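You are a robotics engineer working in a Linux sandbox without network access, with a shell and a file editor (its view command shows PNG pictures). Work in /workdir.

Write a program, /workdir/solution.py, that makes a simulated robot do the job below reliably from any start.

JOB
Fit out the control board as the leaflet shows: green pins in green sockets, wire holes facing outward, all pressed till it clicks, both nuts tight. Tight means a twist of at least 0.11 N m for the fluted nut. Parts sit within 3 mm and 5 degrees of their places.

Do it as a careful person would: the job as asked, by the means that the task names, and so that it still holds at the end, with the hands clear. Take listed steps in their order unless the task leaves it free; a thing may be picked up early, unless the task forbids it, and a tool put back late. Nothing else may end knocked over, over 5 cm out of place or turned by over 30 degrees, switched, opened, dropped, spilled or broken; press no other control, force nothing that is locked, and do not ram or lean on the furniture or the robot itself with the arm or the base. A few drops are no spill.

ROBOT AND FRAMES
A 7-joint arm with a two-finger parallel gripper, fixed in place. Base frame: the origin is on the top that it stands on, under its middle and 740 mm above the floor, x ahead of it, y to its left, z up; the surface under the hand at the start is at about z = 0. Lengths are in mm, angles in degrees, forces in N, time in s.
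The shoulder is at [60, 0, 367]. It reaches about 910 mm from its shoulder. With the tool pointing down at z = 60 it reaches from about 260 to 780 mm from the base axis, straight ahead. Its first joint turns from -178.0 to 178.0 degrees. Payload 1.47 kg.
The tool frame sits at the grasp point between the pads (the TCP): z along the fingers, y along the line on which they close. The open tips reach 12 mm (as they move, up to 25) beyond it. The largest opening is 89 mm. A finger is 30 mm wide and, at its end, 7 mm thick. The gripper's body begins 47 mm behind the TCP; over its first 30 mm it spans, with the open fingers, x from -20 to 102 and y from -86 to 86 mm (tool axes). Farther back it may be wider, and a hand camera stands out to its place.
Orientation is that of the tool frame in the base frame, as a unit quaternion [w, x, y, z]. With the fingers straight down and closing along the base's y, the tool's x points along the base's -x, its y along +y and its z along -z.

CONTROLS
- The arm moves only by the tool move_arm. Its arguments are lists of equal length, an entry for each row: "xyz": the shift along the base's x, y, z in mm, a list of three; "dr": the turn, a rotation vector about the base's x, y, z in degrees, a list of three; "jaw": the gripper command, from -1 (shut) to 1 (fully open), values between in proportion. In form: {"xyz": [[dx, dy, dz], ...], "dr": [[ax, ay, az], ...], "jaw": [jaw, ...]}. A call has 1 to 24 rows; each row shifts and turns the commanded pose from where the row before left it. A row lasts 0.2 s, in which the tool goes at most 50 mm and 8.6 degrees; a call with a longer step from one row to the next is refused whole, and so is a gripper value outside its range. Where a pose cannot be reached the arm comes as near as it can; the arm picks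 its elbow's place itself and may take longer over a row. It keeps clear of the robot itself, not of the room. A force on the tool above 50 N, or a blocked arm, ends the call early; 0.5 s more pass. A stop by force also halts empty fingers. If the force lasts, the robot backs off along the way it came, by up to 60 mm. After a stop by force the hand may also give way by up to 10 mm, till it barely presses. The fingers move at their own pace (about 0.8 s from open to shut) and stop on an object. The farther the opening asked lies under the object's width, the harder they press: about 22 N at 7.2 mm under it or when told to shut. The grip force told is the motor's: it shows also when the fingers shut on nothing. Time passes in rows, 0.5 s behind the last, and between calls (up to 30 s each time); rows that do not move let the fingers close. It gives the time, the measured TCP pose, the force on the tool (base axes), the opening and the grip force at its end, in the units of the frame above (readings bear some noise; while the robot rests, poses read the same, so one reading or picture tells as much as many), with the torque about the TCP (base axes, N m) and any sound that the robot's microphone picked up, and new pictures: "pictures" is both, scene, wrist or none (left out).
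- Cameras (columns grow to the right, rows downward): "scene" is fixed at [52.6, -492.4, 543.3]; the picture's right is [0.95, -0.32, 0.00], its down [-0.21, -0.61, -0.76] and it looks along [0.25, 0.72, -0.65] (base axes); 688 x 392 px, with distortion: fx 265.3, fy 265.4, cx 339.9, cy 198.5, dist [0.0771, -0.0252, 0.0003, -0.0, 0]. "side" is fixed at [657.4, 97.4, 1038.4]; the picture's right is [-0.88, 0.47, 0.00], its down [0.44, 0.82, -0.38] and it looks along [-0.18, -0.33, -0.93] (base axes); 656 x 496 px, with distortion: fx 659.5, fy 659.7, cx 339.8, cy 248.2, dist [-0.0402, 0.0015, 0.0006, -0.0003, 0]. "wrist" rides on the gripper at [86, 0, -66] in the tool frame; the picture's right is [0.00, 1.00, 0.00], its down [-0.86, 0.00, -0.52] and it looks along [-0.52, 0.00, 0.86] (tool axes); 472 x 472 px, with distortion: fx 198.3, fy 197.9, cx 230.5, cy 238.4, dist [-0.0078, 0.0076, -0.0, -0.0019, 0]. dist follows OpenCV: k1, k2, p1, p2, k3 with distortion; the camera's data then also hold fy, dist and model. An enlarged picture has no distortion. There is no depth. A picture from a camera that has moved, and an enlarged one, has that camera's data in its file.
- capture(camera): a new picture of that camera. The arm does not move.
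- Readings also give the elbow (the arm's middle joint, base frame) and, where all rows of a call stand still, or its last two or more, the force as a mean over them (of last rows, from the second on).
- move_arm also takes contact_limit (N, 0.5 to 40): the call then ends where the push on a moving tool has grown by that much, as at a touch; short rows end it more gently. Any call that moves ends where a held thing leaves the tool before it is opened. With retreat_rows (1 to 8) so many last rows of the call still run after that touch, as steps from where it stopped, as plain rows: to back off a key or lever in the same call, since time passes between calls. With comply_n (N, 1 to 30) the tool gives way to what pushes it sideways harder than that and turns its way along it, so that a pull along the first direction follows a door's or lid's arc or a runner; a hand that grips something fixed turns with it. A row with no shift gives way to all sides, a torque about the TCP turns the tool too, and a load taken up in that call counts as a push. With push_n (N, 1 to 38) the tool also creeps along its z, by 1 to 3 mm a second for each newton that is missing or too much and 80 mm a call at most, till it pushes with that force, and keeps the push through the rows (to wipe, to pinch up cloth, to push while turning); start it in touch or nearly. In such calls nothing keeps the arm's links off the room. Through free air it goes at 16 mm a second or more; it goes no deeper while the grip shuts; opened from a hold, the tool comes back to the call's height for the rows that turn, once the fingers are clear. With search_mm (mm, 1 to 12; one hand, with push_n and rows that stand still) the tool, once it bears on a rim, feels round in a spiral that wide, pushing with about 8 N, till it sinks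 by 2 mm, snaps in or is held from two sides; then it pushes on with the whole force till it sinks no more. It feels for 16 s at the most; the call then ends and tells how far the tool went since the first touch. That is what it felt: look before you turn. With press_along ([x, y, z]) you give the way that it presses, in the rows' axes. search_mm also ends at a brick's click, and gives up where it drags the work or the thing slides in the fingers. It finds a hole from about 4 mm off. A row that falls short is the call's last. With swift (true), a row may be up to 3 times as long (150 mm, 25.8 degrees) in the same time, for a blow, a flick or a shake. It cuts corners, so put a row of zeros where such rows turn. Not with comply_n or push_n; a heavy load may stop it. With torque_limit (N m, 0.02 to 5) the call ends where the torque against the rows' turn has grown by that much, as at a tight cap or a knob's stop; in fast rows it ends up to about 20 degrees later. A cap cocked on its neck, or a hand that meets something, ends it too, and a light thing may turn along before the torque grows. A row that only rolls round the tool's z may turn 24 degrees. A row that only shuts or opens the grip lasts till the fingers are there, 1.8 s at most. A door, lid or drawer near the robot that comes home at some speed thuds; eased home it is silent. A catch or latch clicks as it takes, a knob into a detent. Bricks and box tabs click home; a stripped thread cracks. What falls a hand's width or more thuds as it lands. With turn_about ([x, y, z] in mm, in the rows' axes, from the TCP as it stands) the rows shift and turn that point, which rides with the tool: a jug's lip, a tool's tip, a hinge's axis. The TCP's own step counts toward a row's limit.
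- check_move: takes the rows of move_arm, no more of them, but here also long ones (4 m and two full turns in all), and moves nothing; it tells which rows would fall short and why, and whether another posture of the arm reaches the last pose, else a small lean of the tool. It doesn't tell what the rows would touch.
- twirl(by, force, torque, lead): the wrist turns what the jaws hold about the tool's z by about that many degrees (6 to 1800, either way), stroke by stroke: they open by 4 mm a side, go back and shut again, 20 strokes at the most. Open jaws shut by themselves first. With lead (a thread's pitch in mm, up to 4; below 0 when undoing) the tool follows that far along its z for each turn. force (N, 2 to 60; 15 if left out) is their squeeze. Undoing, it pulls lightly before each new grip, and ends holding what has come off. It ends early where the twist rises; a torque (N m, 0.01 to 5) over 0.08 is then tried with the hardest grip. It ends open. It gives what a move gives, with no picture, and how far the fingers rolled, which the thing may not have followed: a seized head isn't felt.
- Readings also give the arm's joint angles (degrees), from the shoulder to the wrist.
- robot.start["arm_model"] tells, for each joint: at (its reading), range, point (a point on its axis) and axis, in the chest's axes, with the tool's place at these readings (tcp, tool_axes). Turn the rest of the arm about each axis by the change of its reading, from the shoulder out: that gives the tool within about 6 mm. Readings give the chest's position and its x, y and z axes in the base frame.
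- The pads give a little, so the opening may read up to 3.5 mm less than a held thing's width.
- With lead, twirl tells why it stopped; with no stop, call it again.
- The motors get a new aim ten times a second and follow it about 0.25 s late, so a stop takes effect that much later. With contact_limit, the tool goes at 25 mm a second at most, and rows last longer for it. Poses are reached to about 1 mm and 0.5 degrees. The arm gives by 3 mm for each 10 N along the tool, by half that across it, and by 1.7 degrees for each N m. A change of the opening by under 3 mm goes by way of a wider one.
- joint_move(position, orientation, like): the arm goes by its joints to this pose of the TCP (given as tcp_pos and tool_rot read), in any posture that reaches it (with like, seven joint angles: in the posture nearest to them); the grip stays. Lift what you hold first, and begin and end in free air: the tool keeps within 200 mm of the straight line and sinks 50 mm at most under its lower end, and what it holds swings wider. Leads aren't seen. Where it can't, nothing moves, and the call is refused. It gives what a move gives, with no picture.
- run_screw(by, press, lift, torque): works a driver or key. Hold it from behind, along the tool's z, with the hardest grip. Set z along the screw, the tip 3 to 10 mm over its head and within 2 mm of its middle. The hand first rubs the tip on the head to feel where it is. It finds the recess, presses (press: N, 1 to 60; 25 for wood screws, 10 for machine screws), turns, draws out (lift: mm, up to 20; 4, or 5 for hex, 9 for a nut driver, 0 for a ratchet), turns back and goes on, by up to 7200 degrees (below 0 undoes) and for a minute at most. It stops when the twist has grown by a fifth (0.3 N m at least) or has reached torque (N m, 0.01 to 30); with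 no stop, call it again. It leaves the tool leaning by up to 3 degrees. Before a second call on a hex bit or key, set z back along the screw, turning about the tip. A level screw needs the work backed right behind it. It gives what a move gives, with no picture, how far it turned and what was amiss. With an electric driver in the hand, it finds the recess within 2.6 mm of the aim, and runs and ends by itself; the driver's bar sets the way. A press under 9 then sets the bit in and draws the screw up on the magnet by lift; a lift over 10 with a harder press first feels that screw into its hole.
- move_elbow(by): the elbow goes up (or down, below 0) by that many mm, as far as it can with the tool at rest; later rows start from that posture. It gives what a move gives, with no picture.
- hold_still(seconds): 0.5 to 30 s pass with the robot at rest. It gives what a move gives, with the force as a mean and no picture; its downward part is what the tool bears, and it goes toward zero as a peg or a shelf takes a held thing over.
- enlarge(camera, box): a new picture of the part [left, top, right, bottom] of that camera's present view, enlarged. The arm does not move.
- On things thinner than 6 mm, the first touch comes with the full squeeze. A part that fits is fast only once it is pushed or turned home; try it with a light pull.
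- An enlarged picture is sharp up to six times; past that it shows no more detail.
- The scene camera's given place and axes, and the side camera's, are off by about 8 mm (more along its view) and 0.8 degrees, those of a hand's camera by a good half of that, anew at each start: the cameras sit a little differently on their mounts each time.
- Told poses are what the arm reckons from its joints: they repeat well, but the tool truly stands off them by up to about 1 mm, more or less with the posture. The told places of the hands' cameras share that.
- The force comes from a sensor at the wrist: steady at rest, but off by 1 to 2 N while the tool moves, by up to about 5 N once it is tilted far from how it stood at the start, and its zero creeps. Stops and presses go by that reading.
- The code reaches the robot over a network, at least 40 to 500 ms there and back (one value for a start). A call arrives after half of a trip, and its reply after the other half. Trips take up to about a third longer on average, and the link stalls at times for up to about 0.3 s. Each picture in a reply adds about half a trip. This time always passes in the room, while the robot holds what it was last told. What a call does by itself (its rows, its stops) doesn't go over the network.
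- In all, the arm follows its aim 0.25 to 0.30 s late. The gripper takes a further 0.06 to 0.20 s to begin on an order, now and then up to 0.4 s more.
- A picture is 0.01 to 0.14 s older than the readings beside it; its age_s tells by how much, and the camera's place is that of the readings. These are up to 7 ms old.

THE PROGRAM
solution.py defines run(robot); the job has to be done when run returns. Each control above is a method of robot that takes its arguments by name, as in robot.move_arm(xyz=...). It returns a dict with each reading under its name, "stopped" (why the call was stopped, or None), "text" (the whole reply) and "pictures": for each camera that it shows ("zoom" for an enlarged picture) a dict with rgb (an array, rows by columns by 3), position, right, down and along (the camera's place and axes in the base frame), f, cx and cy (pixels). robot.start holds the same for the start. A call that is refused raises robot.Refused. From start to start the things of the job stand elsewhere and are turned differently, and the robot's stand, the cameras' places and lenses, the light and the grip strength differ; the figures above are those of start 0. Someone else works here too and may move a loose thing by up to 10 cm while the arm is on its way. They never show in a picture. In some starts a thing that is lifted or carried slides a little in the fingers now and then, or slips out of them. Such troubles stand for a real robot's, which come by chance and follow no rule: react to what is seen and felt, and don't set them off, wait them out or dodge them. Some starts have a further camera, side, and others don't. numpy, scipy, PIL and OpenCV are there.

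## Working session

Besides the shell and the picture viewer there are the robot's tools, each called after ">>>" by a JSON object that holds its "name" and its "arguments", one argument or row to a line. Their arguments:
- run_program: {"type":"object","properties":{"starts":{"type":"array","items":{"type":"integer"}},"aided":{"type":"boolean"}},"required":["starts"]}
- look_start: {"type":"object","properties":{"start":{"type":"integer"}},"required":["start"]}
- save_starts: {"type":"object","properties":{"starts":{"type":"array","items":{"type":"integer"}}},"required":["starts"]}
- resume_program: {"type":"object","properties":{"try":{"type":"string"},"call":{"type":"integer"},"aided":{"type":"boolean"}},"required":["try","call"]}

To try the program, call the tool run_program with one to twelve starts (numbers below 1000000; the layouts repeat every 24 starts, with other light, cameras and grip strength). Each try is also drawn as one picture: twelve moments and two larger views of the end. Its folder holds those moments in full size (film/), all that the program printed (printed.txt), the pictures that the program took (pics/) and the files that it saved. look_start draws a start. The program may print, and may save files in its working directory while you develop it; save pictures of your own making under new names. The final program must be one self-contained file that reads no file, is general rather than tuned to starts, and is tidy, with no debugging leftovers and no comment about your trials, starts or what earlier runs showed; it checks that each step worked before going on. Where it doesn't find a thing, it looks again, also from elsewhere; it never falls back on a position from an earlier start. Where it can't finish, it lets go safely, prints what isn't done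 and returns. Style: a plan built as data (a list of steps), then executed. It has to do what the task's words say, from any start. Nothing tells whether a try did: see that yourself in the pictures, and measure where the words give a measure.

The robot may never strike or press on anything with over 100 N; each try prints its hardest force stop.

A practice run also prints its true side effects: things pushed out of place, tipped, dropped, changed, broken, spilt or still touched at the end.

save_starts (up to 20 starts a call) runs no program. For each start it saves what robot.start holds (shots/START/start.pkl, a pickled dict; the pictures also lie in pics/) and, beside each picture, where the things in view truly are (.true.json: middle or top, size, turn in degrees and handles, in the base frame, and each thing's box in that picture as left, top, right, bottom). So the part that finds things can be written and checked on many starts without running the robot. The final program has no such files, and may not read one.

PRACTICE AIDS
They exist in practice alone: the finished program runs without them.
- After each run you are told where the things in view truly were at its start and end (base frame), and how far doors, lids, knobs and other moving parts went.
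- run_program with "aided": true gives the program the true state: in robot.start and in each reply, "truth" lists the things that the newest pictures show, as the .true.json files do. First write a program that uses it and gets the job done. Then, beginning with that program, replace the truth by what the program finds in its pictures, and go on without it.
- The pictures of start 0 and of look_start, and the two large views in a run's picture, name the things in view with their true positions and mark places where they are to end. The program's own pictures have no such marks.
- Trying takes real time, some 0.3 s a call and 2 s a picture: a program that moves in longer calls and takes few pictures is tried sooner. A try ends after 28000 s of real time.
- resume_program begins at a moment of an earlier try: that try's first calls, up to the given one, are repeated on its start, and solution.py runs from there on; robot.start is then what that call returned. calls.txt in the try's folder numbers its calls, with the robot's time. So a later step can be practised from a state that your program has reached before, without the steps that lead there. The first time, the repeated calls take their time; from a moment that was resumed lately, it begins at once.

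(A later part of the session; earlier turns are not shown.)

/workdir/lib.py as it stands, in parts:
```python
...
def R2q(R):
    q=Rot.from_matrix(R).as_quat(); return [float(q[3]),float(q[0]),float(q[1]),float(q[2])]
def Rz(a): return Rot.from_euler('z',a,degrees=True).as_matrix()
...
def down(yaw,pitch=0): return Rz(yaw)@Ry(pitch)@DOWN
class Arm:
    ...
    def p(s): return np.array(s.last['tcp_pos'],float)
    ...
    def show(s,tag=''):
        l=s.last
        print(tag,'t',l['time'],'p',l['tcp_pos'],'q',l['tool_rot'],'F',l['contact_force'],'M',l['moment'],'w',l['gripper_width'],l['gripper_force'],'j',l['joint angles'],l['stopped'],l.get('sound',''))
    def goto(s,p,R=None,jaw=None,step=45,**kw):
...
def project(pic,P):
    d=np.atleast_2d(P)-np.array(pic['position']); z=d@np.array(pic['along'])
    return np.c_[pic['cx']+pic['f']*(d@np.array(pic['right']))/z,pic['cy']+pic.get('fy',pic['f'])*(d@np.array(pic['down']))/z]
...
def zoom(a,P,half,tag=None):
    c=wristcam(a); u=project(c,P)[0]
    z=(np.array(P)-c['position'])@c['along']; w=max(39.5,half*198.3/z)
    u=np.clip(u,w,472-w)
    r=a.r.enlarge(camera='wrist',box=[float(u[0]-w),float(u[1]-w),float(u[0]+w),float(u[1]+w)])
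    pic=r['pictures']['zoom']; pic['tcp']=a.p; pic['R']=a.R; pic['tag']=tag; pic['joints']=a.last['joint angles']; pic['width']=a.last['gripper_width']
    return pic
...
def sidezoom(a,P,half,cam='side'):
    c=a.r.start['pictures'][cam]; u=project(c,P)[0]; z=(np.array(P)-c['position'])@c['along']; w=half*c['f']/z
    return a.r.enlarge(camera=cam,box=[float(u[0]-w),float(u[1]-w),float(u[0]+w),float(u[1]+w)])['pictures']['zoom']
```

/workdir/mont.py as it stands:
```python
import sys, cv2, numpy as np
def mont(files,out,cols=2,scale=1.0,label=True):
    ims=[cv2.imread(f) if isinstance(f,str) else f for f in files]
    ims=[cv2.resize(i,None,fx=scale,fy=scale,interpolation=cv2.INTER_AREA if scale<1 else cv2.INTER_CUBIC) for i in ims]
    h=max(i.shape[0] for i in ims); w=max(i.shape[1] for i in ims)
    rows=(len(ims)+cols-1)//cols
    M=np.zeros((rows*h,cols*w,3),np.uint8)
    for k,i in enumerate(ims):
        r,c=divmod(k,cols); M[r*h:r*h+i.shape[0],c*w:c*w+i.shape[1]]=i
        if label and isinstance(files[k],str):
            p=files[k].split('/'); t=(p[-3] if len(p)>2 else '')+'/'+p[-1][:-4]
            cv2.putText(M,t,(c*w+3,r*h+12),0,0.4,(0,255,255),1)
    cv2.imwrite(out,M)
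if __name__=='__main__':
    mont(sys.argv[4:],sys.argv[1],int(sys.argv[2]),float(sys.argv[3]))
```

View /workdir/tmp/a.png

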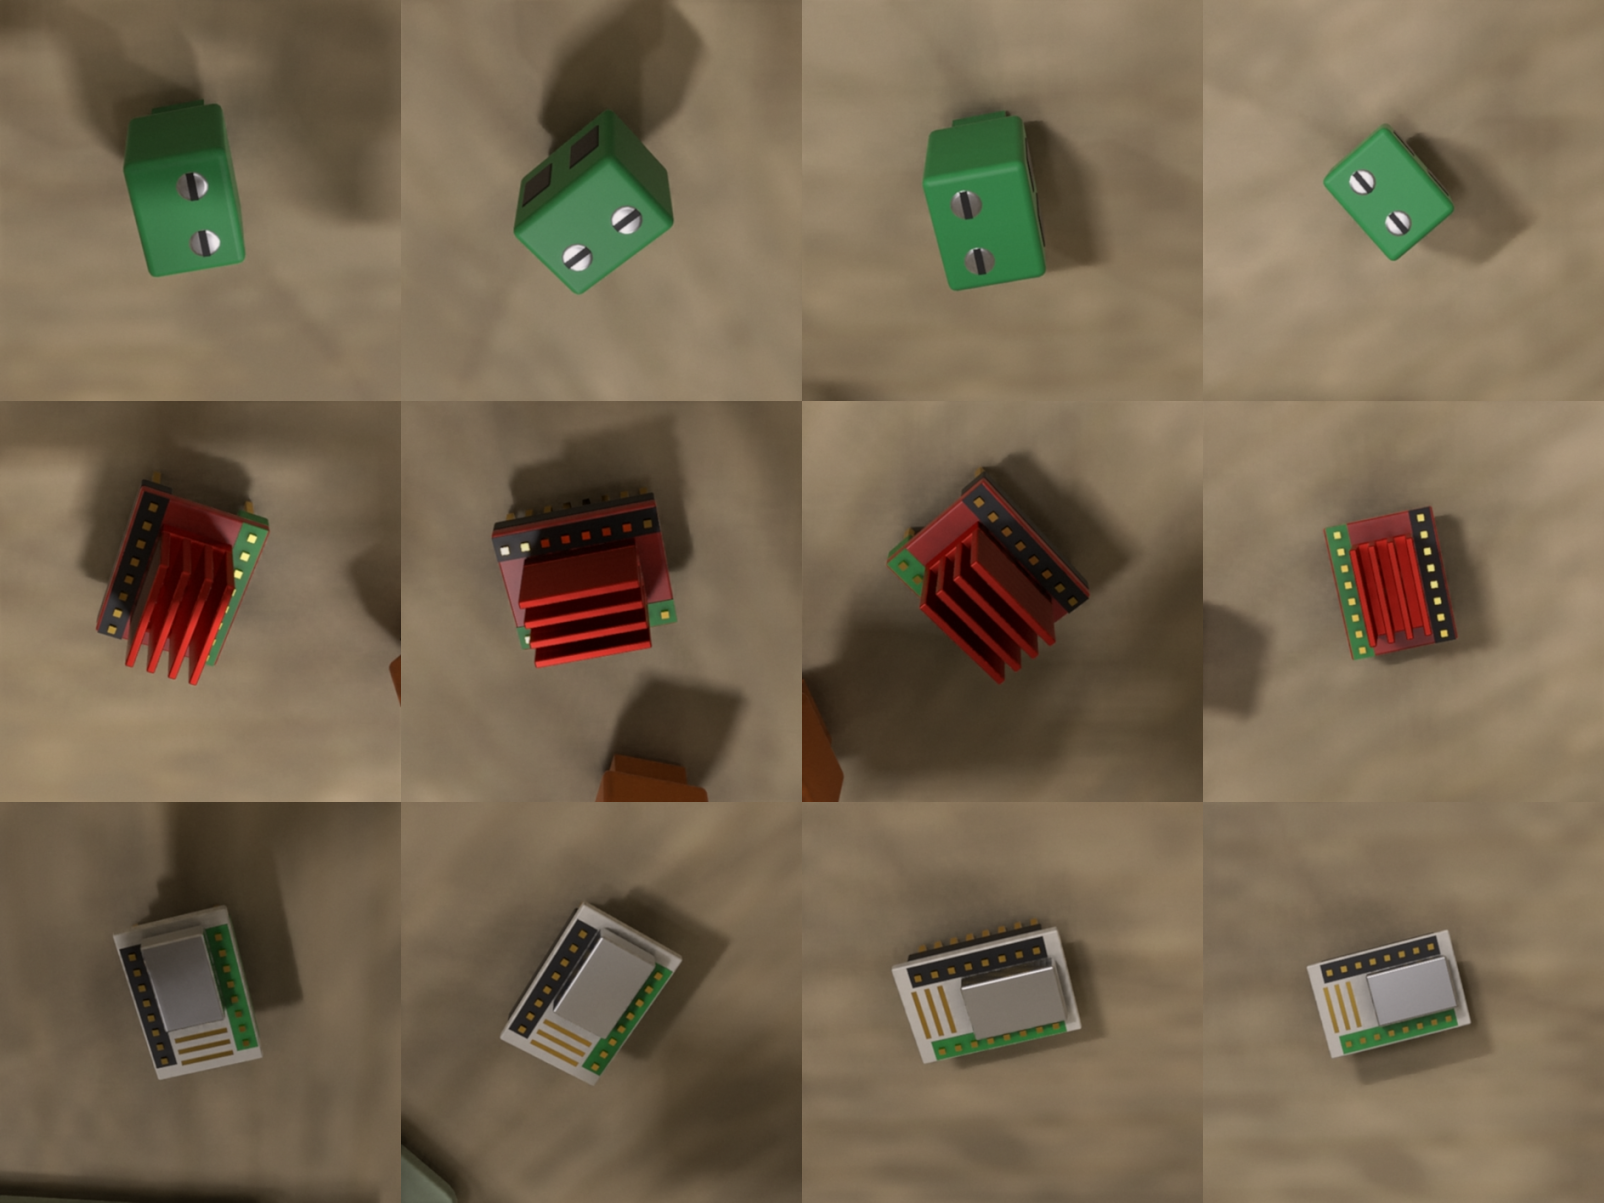

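View /workdir/tmp/b.png

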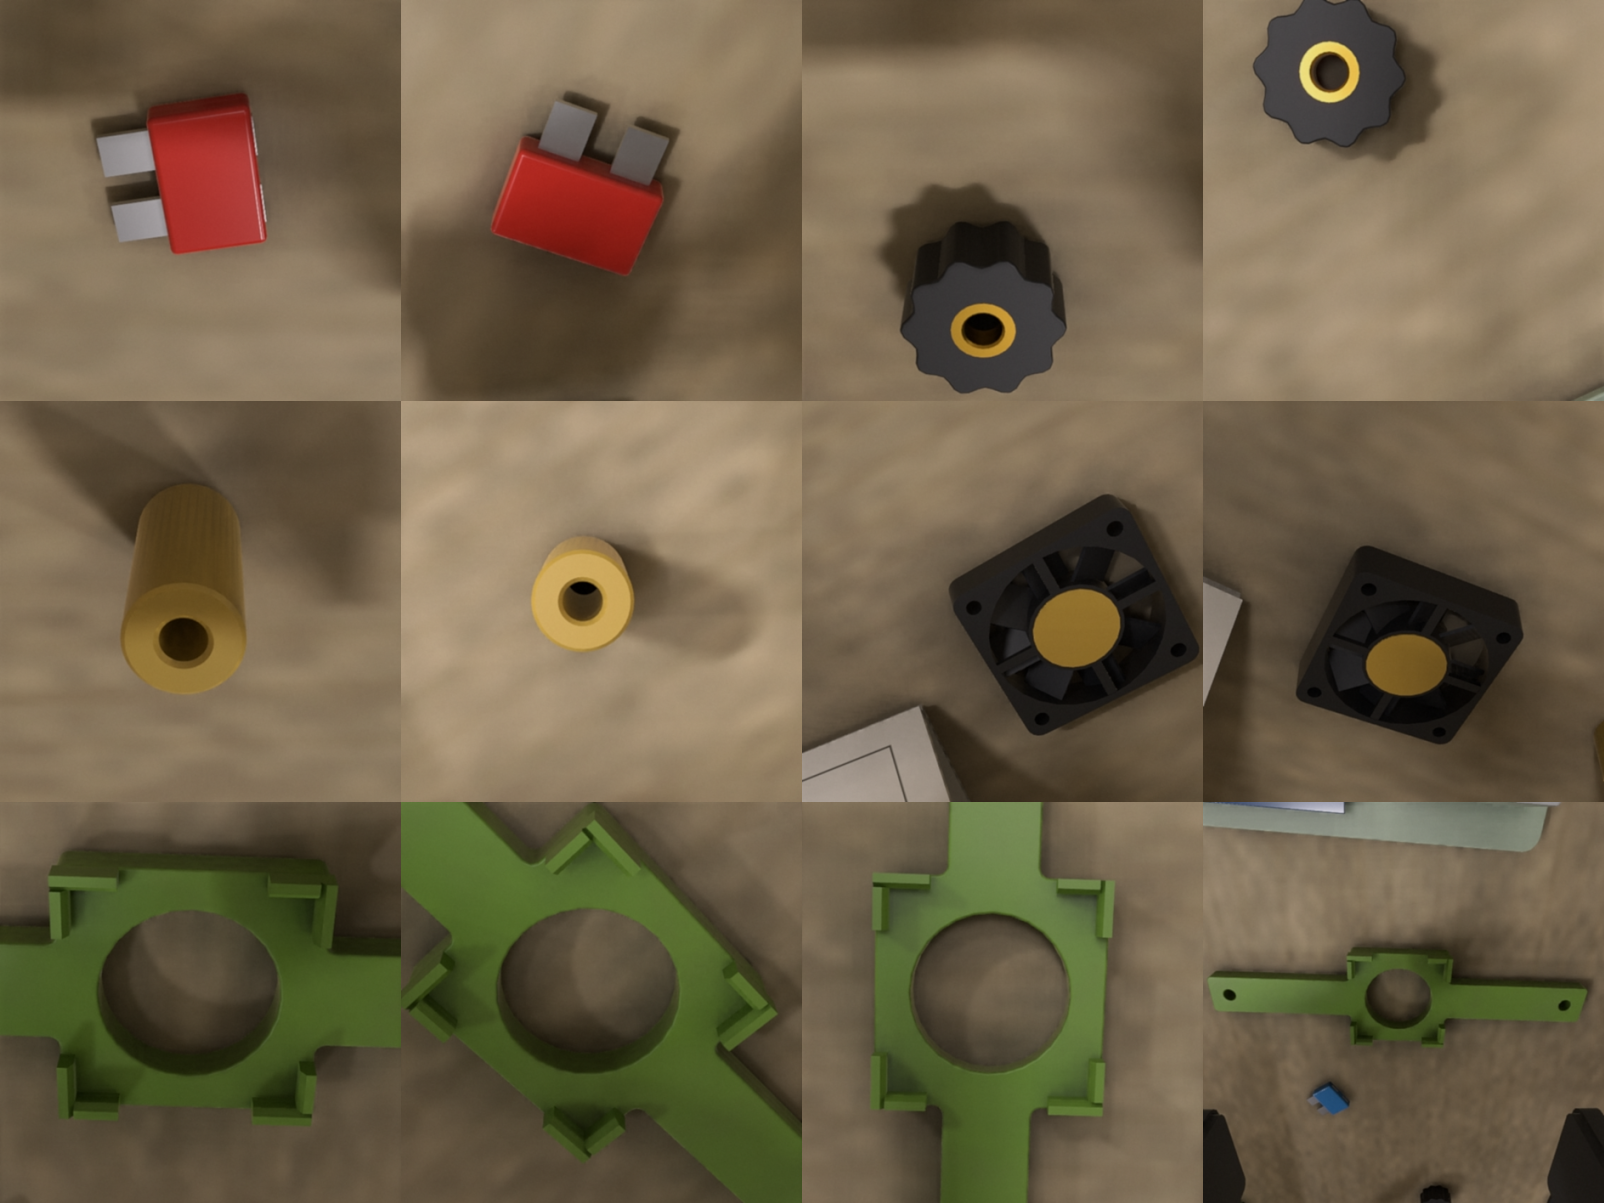

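```bash
cd /workdir
cat > ba.py <<'EOF'
import pickle,cv2,numpy as np,itertools
from lib import *
from scipy.optimize import least_squares
from scipy.sparse import lil_matrix
P=pickle.load(open('runs/004_start0/board.pkl','rb'))
def camR(p): 
    M=np.c_[p['right'],p['down'],p['along']]; u,s,v=np.linalg.svd(M); return u@v
# rectify on plane z=12, match by SIFT
S=6.; X0,Y0=340,-370; W=int(230*S)
def Hplane(p,z):
    R=camR(p); K=np.array([[p['f'],0,p['cx']],[0,p['f'],p['cy']],[0,0,1]])
    A=np.array([[1/S,0,X0],[0,1/S,Y0],[0,0,z]])-np.outer(p['position'],[0,0,1])
    return K@R.T@A
obs=[];pts=[]
for z in (12,36):
    Hs=[Hplane(p,z) for p in P]
    G=[cv2.warpPerspective(cv2.cvtColor(p['rgb'],cv2.COLOR_RGB2GRAY),H,(W,W),flags=cv2.INTER_CUBIC|cv2.WARP_INVERSE_MAP) for p,H in zip(P,Hs)]
    G=[cv2.GaussianBlur(g,(0,0),1.5) for g in G]
    ref=1+6
    cv2.imwrite(f'tmp/rect{z}.png',G[ref])
    c=cv2.goodFeaturesToTrack(G[ref],400,0.03,18,blockSize=9)[:,0]
    for x,y in c.astype(int):
        h=17
        if min(x,y)<60 or max(x,y)>W-60: continue
        T=G[ref][y-h:y+h+1,x-h:x+h+1]
        if T.min()==0: continue
        # only flat print: text on blue (z=12) or dots (z=36)
        wx,wy=X0+x/S,Y0+y/S
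        b=Rz(-176)[:2,:2]@([wx-455,wy+267])
        if z==12 and not (b[1]<-68 and b[1]>-86 and abs(b[0])<90 or -28<b[1]<-15 and abs(b[0])<62): continue
        if z==36 and not (b[1]>38 and abs(b[0])<80): continue
        o=[]
        for k,g in enumerate(G):
            m=40
            r=cv2.matchTemplate(g[y-h-m:y+h+m+1,x-h-m:x+h+m+1],T,cv2.TM_CCOEFF_NORMED)
            if z==36:
                yy,xx=np.mgrid[-m:m+1,-m:m+1]; r[xx**2+yy**2>18**2]=0
            j,i=np.unravel_index(r.argmax(),r.shape)
            if r[j,i]<0.93 or not(0<i<2*m and 0<j<2*m): continue
            dx=0.5*(r[j,i-1]-r[j,i+1])/(r[j,i-1]-2*r[j,i]+r[j,i+1]); dy=0.5*(r[j-1,i]-r[j+1,i])/(r[j-1,i]-2*r[j,i]+r[j+1,i])
            u=Hs[k]@[x+i-m+dx,y+j-m+dy,1]; u=u[:2]/u[2]
            if u.min()>10 and u.max()<462:o.append((len(pts),k,u[0],u[1]))
        if len(o)>=4: obs+=o; pts.append([wx,wy,z])
obs=np.array(obs); pts=np.array(pts); print(len(pts),len(obs),np.bincount(obs[:,1].astype(int)))
pi=obs[:,0].astype(int); ki=obs[:,1].astype(int)
keys=[tuple(np.round(p['tcp'])) for p in P]; uk=sorted(set(keys)); vi=np.array([uk.index(k) for k in keys])
Rs=np.array([camR(p) for p in P]); Cs=np.array([p['position'] for p in P]); F=np.array([p['f'] for p in P]); CC=np.array([[p['cx'],p['cy']] for p in P])
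nv=len(uk)
def cams(x):
    d=x[9:9+6*nv].reshape(-1,6)[vi]
    R=Rot.from_rotvec(np.radians(d[:,3:])).as_matrix()@Rs@Rot.from_rotvec(np.radians(x[3:6])).as_matrix(); C=Cs+Rs@x[:3]+d[:,:3]
    return R,C
def res(x,sp,sf):
    R,C=cams(x); X=x[9+6*nv:].reshape(-1,3)
    q=np.einsum('nji,nj->ni',R[ki],X[pi]-C[ki]); u=F[ki,None]*(q[:,:2]/q[:,2:]*(1+x[6]/100)+x[7:9]/198.3)+CC[ki]
    return np.r_[(u-obs[:,2:]).ravel()/0.3,(x[9:9+6*nv].reshape(-1,6)/([sp]*3+[sp/8]*3)).ravel(),x[6:9]/sf]
for sp,sf in ((0.01,0.001),(0.2,0.001),(0.2,2)):
    x=np.r_[np.zeros(9+6*nv),pts.ravel()]
    r=least_squares(res,x,args=(sp,sf),loss='soft_l1',max_nfev=25); x=r.x
    e=r.fun[:2*len(obs)]*0.3
    print(sp,sf,np.round(x[:9],3),'med',np.median(np.abs(e)),np.percentile(np.abs(e),90))
    X=x[9+6*nv:].reshape(-1,3); print([ (np.median(X[pts[:,2]==z,2]),np.std(X[pts[:,2]==z,2])) for z in (12,36)])
    if sp>0.1: print(np.round(x[9:9+6*nv].reshape(-1,6),2))
    if sp>0.1 and sf<1:
        R,C=cams(x); pickle.dump((x[:6],R,C),open('tmp/ba.pkl','wb'))
EOF
time python3 ba.py
```

```text
229 1642 [201  10  24  12  26   9  21 229  14  19  20  33  13  30 159  29  35 188
 214 152 204]
0.01 0.001 [-1.210e-01 -8.634e+00  1.511e+00 -2.685e+00  2.210e-01  4.090e-01
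  0.000e+00  2.000e-03  0.000e+00] med 0.7225065977222584 3.6111561891762936
[(np.float64(11.517237093314698), np.float64(1.192014779850225)), (np.float64(36.44198905353161), np.float64(0.23598696777713304))]
0.2 0.001 [ 0.108 -0.234  0.581 -0.521  0.118 -0.251  0.    -0.016  0.046] med 0.28778218907606856 3.216124487602512
[(np.float64(12.003441397874369), np.float64(0.0237722159370077)), (np.float64(36.00512746807661), np.float64(0.007764854819827731))]
[[ 0.15  0.18 -0.08  0.31 -0.38 -0.03]
 [-0.48 -0.04 -0.63  0.37  0.68  0.3 ]
 [-0.34 -0.07 -0.24  0.1   0.25 -0.5 ]
 [-0.24 -0.03 -0.01 -0.08  0.72  0.26]
 [-0.07  0.13 -0.68  0.31  0.06 -0.35]
 [ 0.01  0.35  0.43  0.44  0.05 -0.25]
 [-0.26  0.15  0.04  0.56  0.85  0.45]
 [ 0.05  0.7   0.25  0.3   0.05 -0.1 ]
 [ 0.12  0.01  0.03  0.44  0.04  0.32]]
0.2 2 [ 1.893 -0.802 -0.808 -0.792  0.396 -0.197  0.879  3.003  1.047] med 0.22832758086873728 1.6349772650779646
[(np.float64(11.981524210044174), np.float64(0.9143189473022919)), (np.float64(36.10646818478448), np.float64(0.05023560141061443))]
[[ 0.37  0.9  -0.71  0.06 -0.08  0.01]
 [ 0.12 -6.6  -2.42  2.37  0.69  0.67]
 [-1.76 -0.04  0.06 -0.05 -0.06 -0.3 ]
 [-0.8   0.7   0.02  0.27  0.93  0.39]
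 [-0.23  0.13 -1.14  0.06  0.03 -0.32]
 [-0.08  1.17  0.54  0.1   0.   -0.06]
 [-1.04  0.27  0.66  0.75  0.88  0.19]
 [-0.54  4.01  0.82 -0.16 -0.02  0.26]
 [ 0.09  1.71  0.78  0.12  0.01  0.66]]
real	0m30.370s
user	0m55.888s
sys	0m0.586s
```

```bash
cd /workdir; python3 - <<'EOF'
s=open('ba.py').read()
i=s.index('for sp,sf in')
s=s[:i]+'''
def solve(sp,sf):
    x=np.r_[np.zeros(9+6*nv),pts.ravel()]; n0=9+6*nv; no=2*len(obs)
    for it in range(25):
        r=res(x,sp,sf); J=np.zeros((len(r),len(x)))
        for k in range(n0):
            y=x.copy(); y[k]+=1e-5; J[:,k]=(res(y,sp,sf)-r)/1e-5
        for c in range(3):
            y=x.copy(); y[n0+c::3]+=1e-5; d=(res(y,sp,sf)-r)[:no]/1e-5
            J[np.arange(no),n0+3*np.repeat(pi,2)+c]=d
        e=np.repeat(np.linalg.norm(r[:no].reshape(-1,2),axis=1),2)
        c=max(1.5,40*0.7**it); w=np.ones(len(r)); w[:no]=1/(1+(e/c)**2)
        x=x-np.linalg.solve((J.T*w)@J+1e-6*np.eye(len(x)),(J.T*w)@r)
    return x,res(x,sp,sf)
for sp,sf in ((0.001,0.001),(0.2,0.001),(0.2,2)):
    x,r=solve(sp,sf)
    e=r[:2*len(obs)]*0.3
    print(sp,sf,np.round(x[:9],3),'med',np.median(np.abs(e)),np.percentile(np.abs(e),90))
    X=x[9+6*nv:].reshape(-1,3); print([ (np.median(X[pts[:,2]==z,2]),np.std(X[pts[:,2]==z,2])) for z in (12,36)])
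    if sp>0.1: print(np.round(x[9:9+6*nv].reshape(-1,6),2))
    if sp>0.1 and sf<1:
        R,C=cams(x); pickle.dump((x[:6],R,C),open('tmp/ba.pkl','wb'))
'''
open('ba.py','w').write('import numpy as np; np.set_printoptions(suppress=True,linewidth=150)\n'+s)
EOF
time python3 ba.py
```

```text
229 1642 [201  10  24  12  26   9  21 229  14  19  20  33  13  30 159  29  35 188 214 152 204]
0.001 0.001 [  1.873  11.097 -99.532  -3.045   0.232  -0.347  -0.      0.      0.   ] med 0.5930425077206678 3.7788262110562996
[(np.float64(11.784135456311704), np.float64(134.26224446530955)), (np.float64(52.66417426989588), np.float64(1.0599170922402188))]
0.2 0.001 [ 1.39  -4.89  17.916 -0.707  0.09   0.203  0.     0.    -0.   ] med 0.1335074891593564 1.7352072348988306
[(np.float64(11.569030004948), np.float64(173.6235688266653)), (np.float64(35.78128204207236), np.float64(0.19480840262863822))]
[[ 2.85  0.74  0.27  0.02 -0.14  0.01]
 [-0.68 -0.28  0.19  0.05  0.04  0.02]
 [-1.34 -0.46 -0.42 -0.05 -0.02 -0.14]
 [-1.03  0.07 -0.13 -0.01  0.05  0.03]
 [-0.26 -0.52 -0.87 -0.06  0.05  0.01]
 [-0.2  -0.34  0.28  0.01  0.02 -0.  ]
 [-0.77  0.27 -0.57 -0.01  0.06  0.01]
 [-0.    0.64  0.97 -0.05 -0.    0.01]
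 [ 1.44 -0.12  0.27  0.03 -0.04  0.07]]
0.2 2 [ 1.455 -7.07  23.889 -1.021  0.466 -0.106  2.167  1.22   1.096] med 0.12424577076225773 1.279399382637765
[(np.float64(13.34966620850426), np.float64(174.33023399684296)), (np.float64(35.06364270925565), np.float64(0.1309360598963856))]
[[ 2.82  0.57 -0.49  0.03 -0.16 -0.04]
 [-0.73 -0.2   0.62  0.04  0.03 -0.05]
 [-1.21 -0.42 -0.35 -0.04 -0.01 -0.14]
 [-0.88 -0.01  0.17 -0.    0.04  0.02]
 [-0.23 -0.48 -1.   -0.03  0.05  0.02]
 [-0.27 -0.33  0.18 -0.01  0.02  0.05]
 [-0.8   0.08 -0.57 -0.02  0.06  0.01]
 [ 0.06  0.77  1.02 -0.07  0.01  0.02]
 [ 1.24  0.02  0.4   0.05  0.    0.13]]
real	0m5.541s
user	0m9.852s
sys	0m0.156s
```

```bash
cd /workdir; sed -i 's/^for z in (12,36):/for z in (12,):/; s/for z in (12,36)\]/for z in (12,)]/' ba.py; sed -i 's/c=max(1.5,40\*0.7\*\*it)/c=max(1.5,15*0.7**it)/; s/x=x-np.linalg.solve((J.T\*w)@J+1e-6/x=x-np.linalg.solve((J.T*w)@J+3e-2/' ba.py; python3 ba.py; python3 -c "
import cv2
a=cv2.imread('tmp/rect12.png'); cv2.imwrite('tmp/a.png',cv2.resize(a,None,fx=0.5,fy=0.5))"
```

```text
82 674 [57  9 24 12 26  9 21 82 14 19 20 33 13 30 60 29 35 45 67 12 57]
0.001 0.001 [ 0.261  0.6   10.462 -0.217  0.681 -0.419  0.    -0.    -0.   ] med 0.22450065714602374 0.8897792094304859
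[(np.float64(16.092881712273375), np.float64(3.1483166396163567))]
0.2 0.001 [ 1.478  1.846  7.169 -0.146  0.212  0.211  0.    -0.    -0.   ] med 0.10348126567799198 0.4646052311577762
[(np.float64(16.23499801883473), np.float64(3.1563348189246487))]
[[-0.07 -0.12  0.01 -0.01  0.    0.01]
 [ 0.11  0.2  -0.08  0.01 -0.01  0.  ]
 [ 0.16 -0.15  0.01 -0.01 -0.01 -0.  ]
 [-0.17  0.01 -0.08 -0.    0.01  0.01]
 [-0.02  0.03  0.03  0.    0.01 -0.01]
 [-0.19  0.02 -0.28  0.    0.   -0.03]
 [ 0.01 -0.09  0.1  -0.   -0.    0.  ]
 [ 0.1  -0.03 -0.04 -0.    0.    0.01]
 [ 0.07  0.13  0.33  0.01  0.01  0.01]]
0.2 2 [ 1.434  1.644  7.252 -0.191  0.184  0.208  0.215 -0.142  0.095] med 0.10143862638242851 0.46724666635668083
[(np.float64(16.187300164795253), np.float64(3.140670079366614))]
[[-0.09 -0.12  0.01 -0.01  0.    0.01]
 [ 0.11  0.2  -0.11  0.01 -0.01 -0.  ]
 [ 0.17 -0.15  0.02 -0.01 -0.01 -0.  ]
 [-0.16  0.02 -0.11 -0.    0.01  0.01]
 [-0.01  0.02  0.08  0.    0.    0.  ]
 [-0.18  0.02 -0.24  0.    0.   -0.02]
 [ 0.03 -0.11  0.1  -0.   -0.    0.  ]
 [ 0.12 -0.02 -0.03 -0.    0.    0.01]
 [ 0.02  0.14  0.26  0.    0.01 -0.  ]]
```

```bash
cd /workdir; cat > solution.py <<'EOF'
import sys; sys.path.insert(0,'/workdir')
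from lib import *
def run(robot):
    a=Arm(robot); pics=[]
    a.last=robot.joint_move(position=[420,20,200],orientation=R2q(down(180)),like=[0,-10,0,130,0,60,0]); a.show('jm')
    for jaw in (1,0,-0.5,-1):
        a.goto([450,30,45],down(180),jaw=jaw); a.goto([450,30,32],down(180)); a.show()
        pics.append(zoom(a,a.p+[0,0,-10],60,'fingers'))
        if jaw<0: pics.append(zoom(a,a.p+[0,0,-15],22,'fingers'))
        a.last=robot.move_arm(xyz=[[0,0,-1]]*24,dr=[[0,0,0]]*24,jaw=[jaw]*24,contact_limit=3); a.show('touch'); print(a.last['text'][:300].split('\n')[0])
        a.last=robot.hold_still(seconds=0.5); a.show('hold')
        a.last=robot.move_arm(xyz=[[0,0,-1]]*3,dr=[[0,0,0]]*3,jaw=[jaw]*3); a.show('push3')
        a.last=robot.move_arm(xyz=[[0,0,0]],dr=[[0,0,0]],jaw=[jaw]); a.show('zero')
        a.last=robot.move_arm(xyz=[[0,0,1]]*3,dr=[[0,0,0]]*3,jaw=[jaw]*3); a.show('back3')
    a.goto([450,30,200],down(180),jaw=-0.55)
    c=robot.start['pictures']['side']; al=np.array(c['along'])
    out=[]
    P=np.array([520,-60,330.])
    v=P-c['position']; v/=np.linalg.norm(v)
    z=np.array([1,0,0.])-v*v[0]; z/=np.linalg.norm(z)
    for y in (v,np.cross(v,z)):
        R=np.c_[np.cross(y,z),y,z]
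        a.goto(P,R); a.show('side')
        for cen,half in ((P-60*z,130),(P-10*z,45)):
            q=sidezoom(a,cen,half); q['tcp']=a.p; q['R']=a.R; out.append(q)
    pickle.dump((pics,out),open('hand.pkl','wb'))
EOF
```

```text
(no output)
```

>>> {"name": "run_program", "arguments": {
  "starts": [0]
}}

```text
start 0: the program ran to its end; ended at 52 s after 42 calls; force stops 0; side effects: none; picture: runs/006_start0/film.png
truly, at the start (base frame, mm): control board middle [455.0, -267.0, 31.0], turned 176.0 degrees; tall spacer middle [569.0, -123.0, 16.0], turned 70.0 degrees; tall spacer middle [766.0, -412.0, 16.0], turned -148.0 degrees; fan bracket middle [285.0, -295.0, 7.0], turned -92.0 degrees; axis driver middle [648.0, -263.0, 11.0], turned 144.0 degrees; axis driver middle [646.0, -83.0, 11.0], turned 150.0 degrees; axis driver middle [710.0, -171.0, 11.0], turned 11.0 degrees; extruder driver middle [649.0, -199.0, 11.0], turned -46.0 degrees; extruder driver middle [329.0, -57.0, 11.0], turned -19.0 degrees; radio module middle [593.0, -348.0, 7.0], turned 104.0 degrees; terminal block middle [112.0, -177.0, 12.0], turned -62.0 degrees; terminal block middle [482.0, -72.0, 12.0], turned 101.0 degrees; terminal block middle [292.0, -45.0, 12.0], turned -133.0 degrees; flat fuse middle [217.0, -253.0, 3.0], turned -57.0 degrees; flat fuse middle [410.0, -84.0, 3.0], turned -171.0 degrees; fluted nut middle [126.0, -321.0, 6.0], turned -53.0 degrees
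truly, at the end (base frame, mm): control board middle [455.0, -267.0, 31.0], turned 176.0 degrees; tall spacer middle [569.0, -123.0, 16.0], turned 70.0 degrees; tall spacer middle [766.0, -412.0, 16.0], turned -148.0 degrees; fan bracket middle [285.0, -295.0, 7.0], turned -92.0 degrees; axis driver middle [648.0, -263.0, 11.0], turned 144.0 degrees; axis driver middle [646.0, -83.0, 11.0], turned 150.0 degrees; axis driver middle [710.0, -171.0, 11.0], turned 11.0 degrees; extruder driver middle [649.0, -199.0, 11.0], turned -46.0 degrees; extruder driver middle [329.0, -57.0, 11.0], turned -19.0 degrees; radio module middle [593.0, -348.0, 7.0], turned 104.0 degrees; terminal block middle [112.0, -177.0, 12.0], turned -62.0 degrees; terminal block middle [482.0, -72.0, 12.0], turned 101.0 degrees; terminal block middle [292.0, -45.0, 12.0], turned -133.0 degrees; flat fuse middle [217.0, -253.0, 3.0], turned -57.0 degrees; flat fuse middle [410.0, -84.0, 3.0], turned -171.0 degrees; fluted nut middle [126.0, -321.0, 6.0], turned -53.0 degrees
[-0.04, 0.02, 0.01] w 22.4 0.0 j [4.6, 27.2, -0.1, 143.1, 0.0, 9.5, 4.3] None 
touch t 29.5 p [451.2, 30.1, 25.1] q [0.0, 1.0, 0.002, 0.003] F [0.2, -0.3, 0.4] M [0.05, 0.01, 0.0] w 22.4 0.0 j [4.5, 28.8, -0.1, 142.6, 0.0, 8.4, 4.3] stopped in row 10: the force on the tool changed by as much as was asked; the commanded pose now lies on the row's line, as far along as the tool got 
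time: 29.5
hold t 30.6 p [451.0, 30.1, 25.1] q [0.0, 1.0, 0.002, 0.003] F [0.4, 0.0, 0.6] M [0.01, 0.04, 0.0] w 22.4 0.0 j [4.5, 28.7, -0.1, 142.6, 0.0, 8.3, 4.3] None 
push3 t 31.9 p [451.0, 30.1, 25.0] q [0.0, 1.0, 0.002, 0.001] F [-2.3, -0.2, 8.4] M [0.01, 0.21, -0.01] w 22.4 0.0 j [4.5, 28.8, 0.0, 142.5, 0.0, 8.6, 4.2] None 
zero t 32.7 p [451.0, 30.1, 25.0] q [0.0, 1.0, 0.002, 0.001] F [-2.4, -0.2, 8.4] M [-0.01, 0.2, 0.01] w 22.4 0.0 j [4.5, 28.8, 0.0, 142.5, 0.0, 8.6, 4.2] None 
back3 t 34.0 p [451.0, 30.1, 25.1] q [0.0, 1.0, 0.002, 0.002] F [0.3, 0.0, 0.7] M [0.01, 0.07, 0.0] w 22.4 0.0 j [4.5, 28.8, -0.1, 142.6, 0.0, 8.4, 4.3] None 
 t 35.7 p [450.9, 29.0, 32.1] q [-0.001, 1.0, -0.003, 0.0] F [0.1, 0.1, 0.0] M [-0.02, 0.0, 0.0] w 0.0 18.3 j [4.0, 27.3, 0.2, 142.9, 0.4, 9.8, 4.2] None 
touch t 38.6 p [450.8, 29.3, 24.1] q [-0.001, 1.0, -0.003, 0.0] F [0.7, 0.1, 0.7] M [0.0, 0.1, 0.0] w 0.0 17.8 j [4.1, 29.0, 0.2, 142.4, 0.4, 8.6, 4.2] stopped in row 10: the force on the tool changed by as much as was asked; the commanded pose now lies on the row's line, as far along as the tool got 
time: 38.6
hold t 39.7 p [450.8, 29.2, 24.1] q [-0.002, 1.0, -0.003, 0.0] F [0.9, 0.2, 0.9] M [-0.02, 0.09, 0.0] w 0.0 18.3 j [4.1, 29.0, 0.2, 142.4, 0.4, 8.6, 4.2] None 
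push3 t 40.9 p [450.8, 29.3, 24.1] q [-0.001, 1.0, -0.003, 0.0] F [-1.8, 0.2, 8.4] M [-0.06, 0.17, 0.0] w 0.0 17.8 j [4.1, 29.0, 0.2, 142.4, 0.4, 8.7, 4.2] None 
zero t 41.8 p [450.8, 29.3, 24.1] q [-0.001, 1.0, -0.003, 0.0] F [-2.0, 0.0, 8.4] M [-0.03, 0.15, 0.0] w 0.0 18.1 j [4.1, 29.0, 0.2, 142.4, 0.4, 8.7, 4.2] None 
back3 t 43.0 p [450.8, 29.2, 24.1] q [-0.001, 1.0, -0.003, 0.0] F [1.0, 0.1, 0.5] M [-0.01, 0.14, 0.0] w 0.0 17.5 j [4.1, 29.0, 0.2, 142.4, 0.4, 8.6, 4.2] None 
side t 47.9 p [521.0, -59.1, 330.8] q [-0.39, 0.589, -0.492, 0.509] F [0.0, -0.1, -0.6] M [0.0, -0.08, 0.13] w 19.8 0.1 j [12.5, -20.1, -23.7, 158.2, 170.7, 38.8, -104.6] None 
side t 51.3 p [520.0, -61.2, 328.8] q [0.085, 0.766, 0.071, 0.634] F [0.1, -0.3, -0.2] M [0.0, -0.02, 0.16] w 19.8 0.1 j [-34.7, -20.7, 26.1, 159.3, 166.4, 42.1, -175.2] None
```

```bash
cd /workdir; grep -v '^time' runs/006_start0/printed.txt | head -14 | cut -c1-130; python3 - <<'EOF'
import pickle,cv2,numpy as np
from mont import mont
P,O=pickle.load(open('runs/006_start0/hand.pkl','rb'))
g=lambda p:(255*(p['rgb'][:,:,::-1]/255.)**0.6).astype(np.uint8)
mont([g(p) for p in P],'tmp/a.png',3,0.9)
mont([g(p) for p in O],'tmp/b.png',2,1)
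EOF
```

```text
jm t 3.5 p [419.9, 19.8, 199.5] q [0.0, 1.0, 0.0, 0.0] F [0.2, 0.0, -0.1] M [0.0, 0.04, 0.0] w 89.0 0.1 j [3.7, -8.4, -0.6, 149.6,
 t 5.8 p [449.3, 29.9, 31.5] q [0.0, 1.0, 0.001, 0.0] F [0.4, 0.2, 0.3] M [-0.03, 0.06, 0.0] w 89.0 0.0 j [4.4, 27.3, 0.0, 143.1, 
touch t 10.9 p [449.3, 29.8, 12.1] q [0.0, 1.0, 0.001, 0.001] F [0.5, 0.0, 0.3] M [-0.02, 0.06, 0.01] w 89.0 0.2 j [4.5, 31.4, 0.0
hold t 12.0 p [449.1, 29.8, 12.1] q [0.0, 1.0, 0.001, 0.001] F [0.7, 0.2, 0.2] M [-0.03, 0.08, 0.01] w 89.0 0.1 j [4.5, 31.3, 0.0,
push3 t 13.2 p [449.2, 29.8, 12.0] q [0.0, 1.0, 0.001, 0.0] F [-2.1, 0.0, 8.1] M [-0.04, 0.16, 0.02] w 89.3 0.4 j [4.5, 31.4, 0.0,
zero t 14.1 p [449.2, 29.8, 12.0] q [0.0, 1.0, 0.001, 0.0] F [-2.1, 0.0, 8.3] M [-0.03, 0.16, 0.0] w 89.3 0.5 j [4.5, 31.4, 0.0, 1
back3 t 15.3 p [449.1, 29.8, 12.1] q [0.0, 1.0, 0.001, 0.0] F [0.6, 0.1, 0.5] M [-0.02, 0.09, 0.01] w 89.0 0.0 j [4.5, 31.3, 0.0, 
 t 17.6 p [450.2, 29.9, 32.0] q [0.002, 1.0, 0.002, 0.003] F [0.0, 0.1, 0.3] M [-0.02, 0.01, 0.0] w 44.5 0.0 j [4.9, 27.3, -0.4, 1
touch t 20.4 p [449.6, 30.4, 23.5] q [0.001, 1.0, 0.002, 0.003] F [0.7, 0.4, 0.6] M [-0.03, 0.09, 0.0] w 44.5 0.0 j [4.8, 29.0, -0
hold t 21.5 p [449.4, 30.3, 23.5] q [0.001, 1.0, 0.002, 0.003] F [0.4, 0.3, 0.4] M [-0.02, 0.05, 0.0] w 44.5 0.2 j [4.9, 29.0, -0.
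push3 t 22.8 p [449.5, 30.3, 23.3] q [0.0, 1.0, 0.002, 0.001] F [-2.2, 0.0, 8.2] M [-0.02, 0.25, 0.02] w 44.8 0.7 j [4.6, 29.0, -0
zero t 23.6 p [449.5, 30.3, 23.3] q [0.001, 1.0, 0.002, 0.001] F [-2.5, 0.1, 8.2] M [-0.03, 0.21, 0.01] w 44.8 0.6 j [4.6, 29.0, -
back3 t 24.9 p [449.5, 30.2, 23.4] q [0.0, 1.0, 0.002, 0.003] F [0.3, 0.0, 0.4] M [0.01, 0.06, 0.0] w 44.5 0.2 j [4.6, 29.0, -0.1,
 t 26.6 p [450.6, 30.4, 32.7] q [0.0, 1.0, 0.002, 0.002] F [0.2, 0.3, 0.1] M [-0.04, 0.02, 0.01] w 22.4 0.0 j [4.6, 27.2, -0.1, 14
```

View /workdir/tmp/a.png

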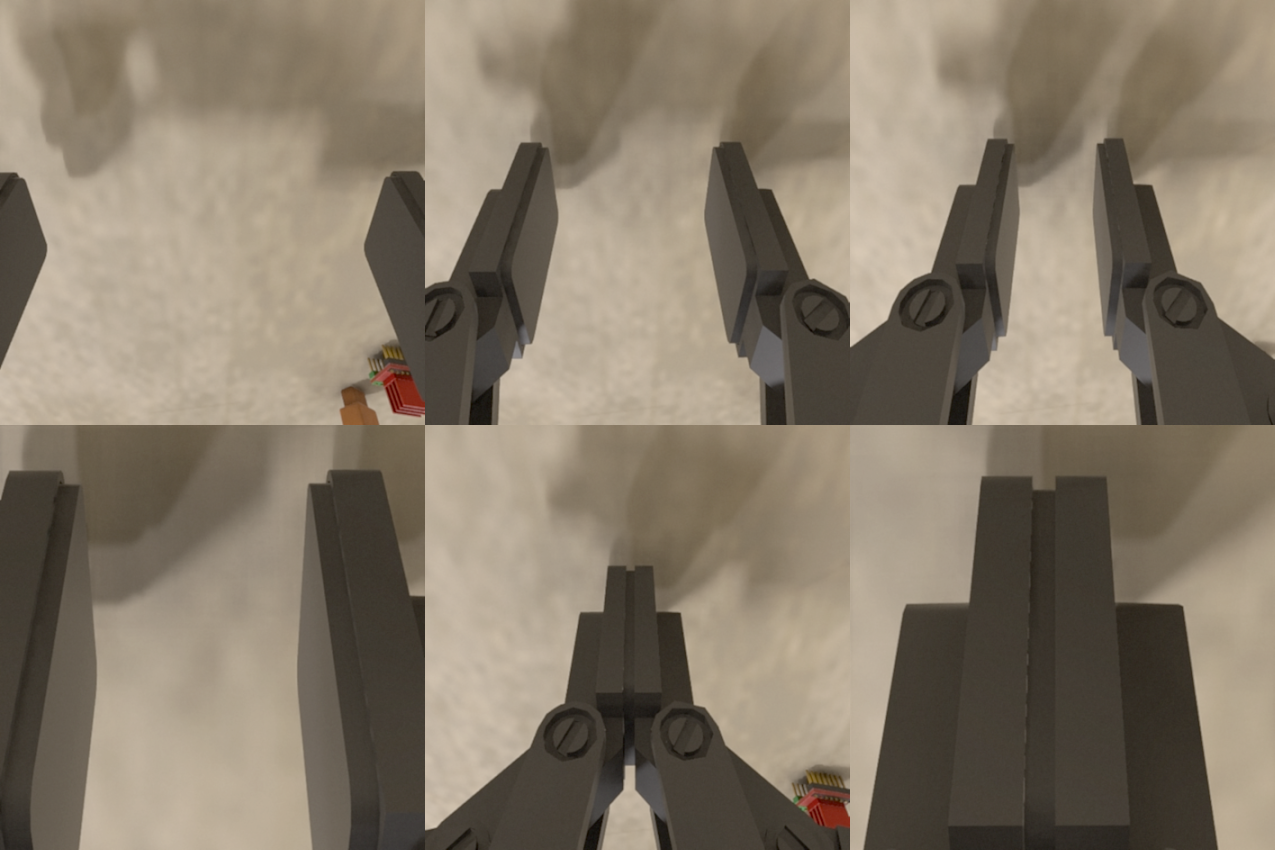

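View /workdir/tmp/b.png

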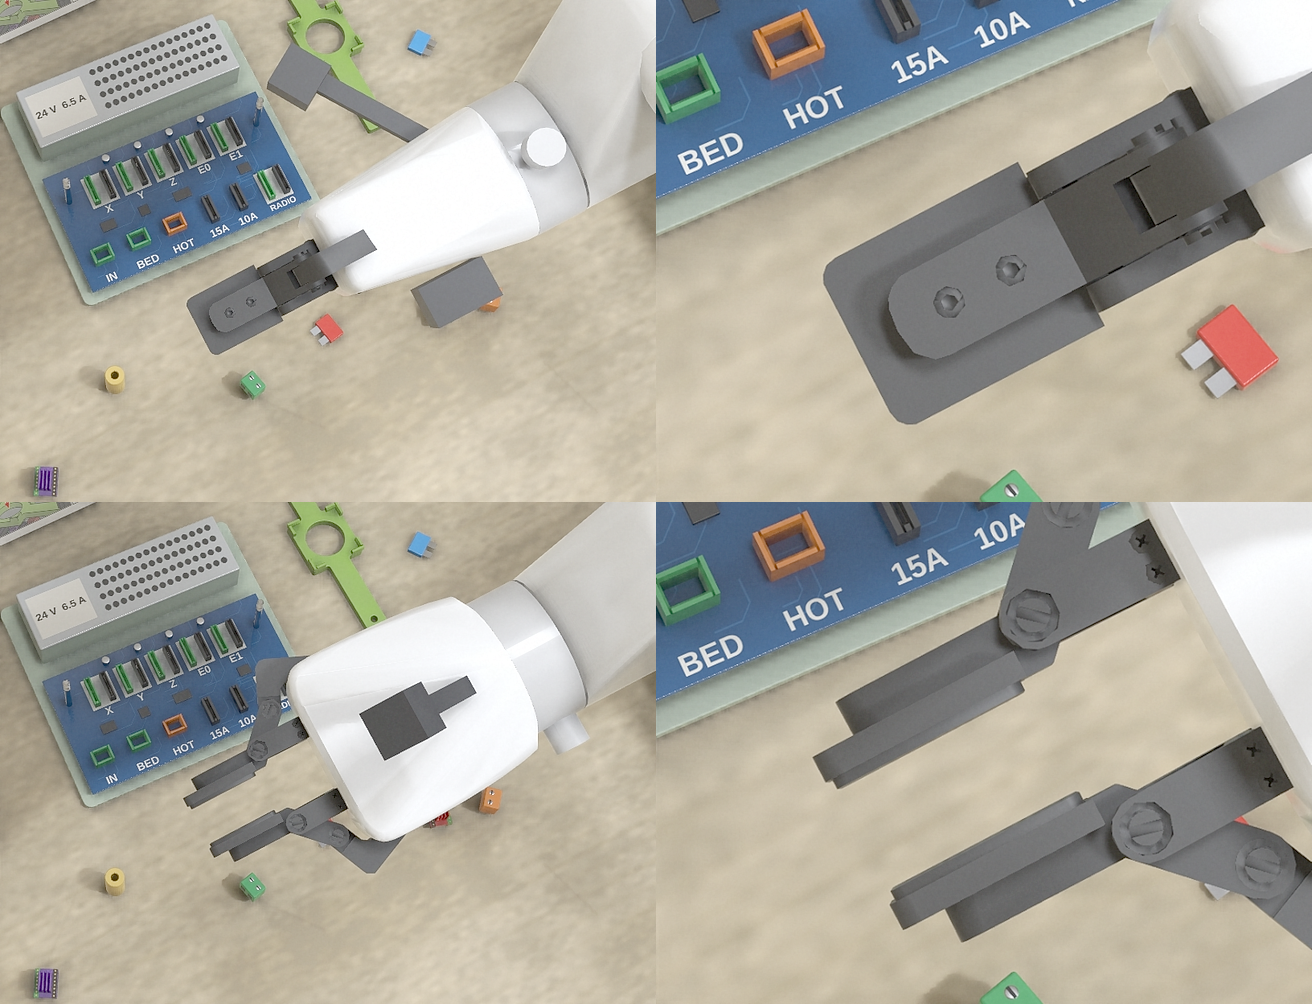

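```bash
cd /workdir; cat > solution.py <<'EOF'
import sys; sys.path.insert(0,'/workdir')
from lib import *
def run(robot):
    a=Arm(robot)
    a.last=robot.joint_move(position=[420,-120,200],orientation=R2q(down(180)),like=[0,-10,0,130,0,60,0]); a.show('jm')
    cmd=np.array([420,-120,200.]); Rc=down(180)
    def step(d,w=(0,0,0),n=1,tag='',**kw):
        nonlocal cmd,Rc
        a.last=robot.move_arm(xyz=[list(np.array(d)/n)]*n,dr=[list(np.array(w)/n)]*n,jaw=[0]*n,**kw)
        cmd=cmd+d; Rc=Rot.from_rotvec(w,degrees=True).as_matrix()@Rc
        print(tag,d,w,'err',np.round(a.p-cmd,1),np.round(Rot.from_matrix(a.R@Rc.T).as_rotvec(degrees=True),1),a.last['time'])
    step([30,0,-100],n=3)
    for k in range(2): step([0,0,0])
    for k in range(6): step([0.3,0,0])
    for k in range(6): step([-0.3,0,0])
    for k in range(4): step([0,0.5,0])
    for k in range(4): step([0,-0.5,0])
    for k in range(4): step([0,0,-2])
    for k in range(3): step([0,0,-5],n=5)
    for k in range(3): step([0,0,5],n=5)
    for k in range(3): step([0,0,0],[0,0,0.4])
    for k in range(3): step([0,0,0],[0,0.4,0])
    for k in range(3): step([20,0,0]); step([-20,0,0])
    for p,R in (([841,-284,45],down(160,0)),([800,-270,45],down(160,30)),([187,-59,30],down(155)),([187,-59,30],down(65)),([112,-177,30],down(110))):
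        d=np.array(p)-a.p; w=Rot.from_matrix(R@a.R.T).as_rotvec(degrees=True)
        r=robot.check_move(xyz=[list(d)],dr=[list(w)],jaw=[0]); print(r)
EOF
```

```text
(no output)
```

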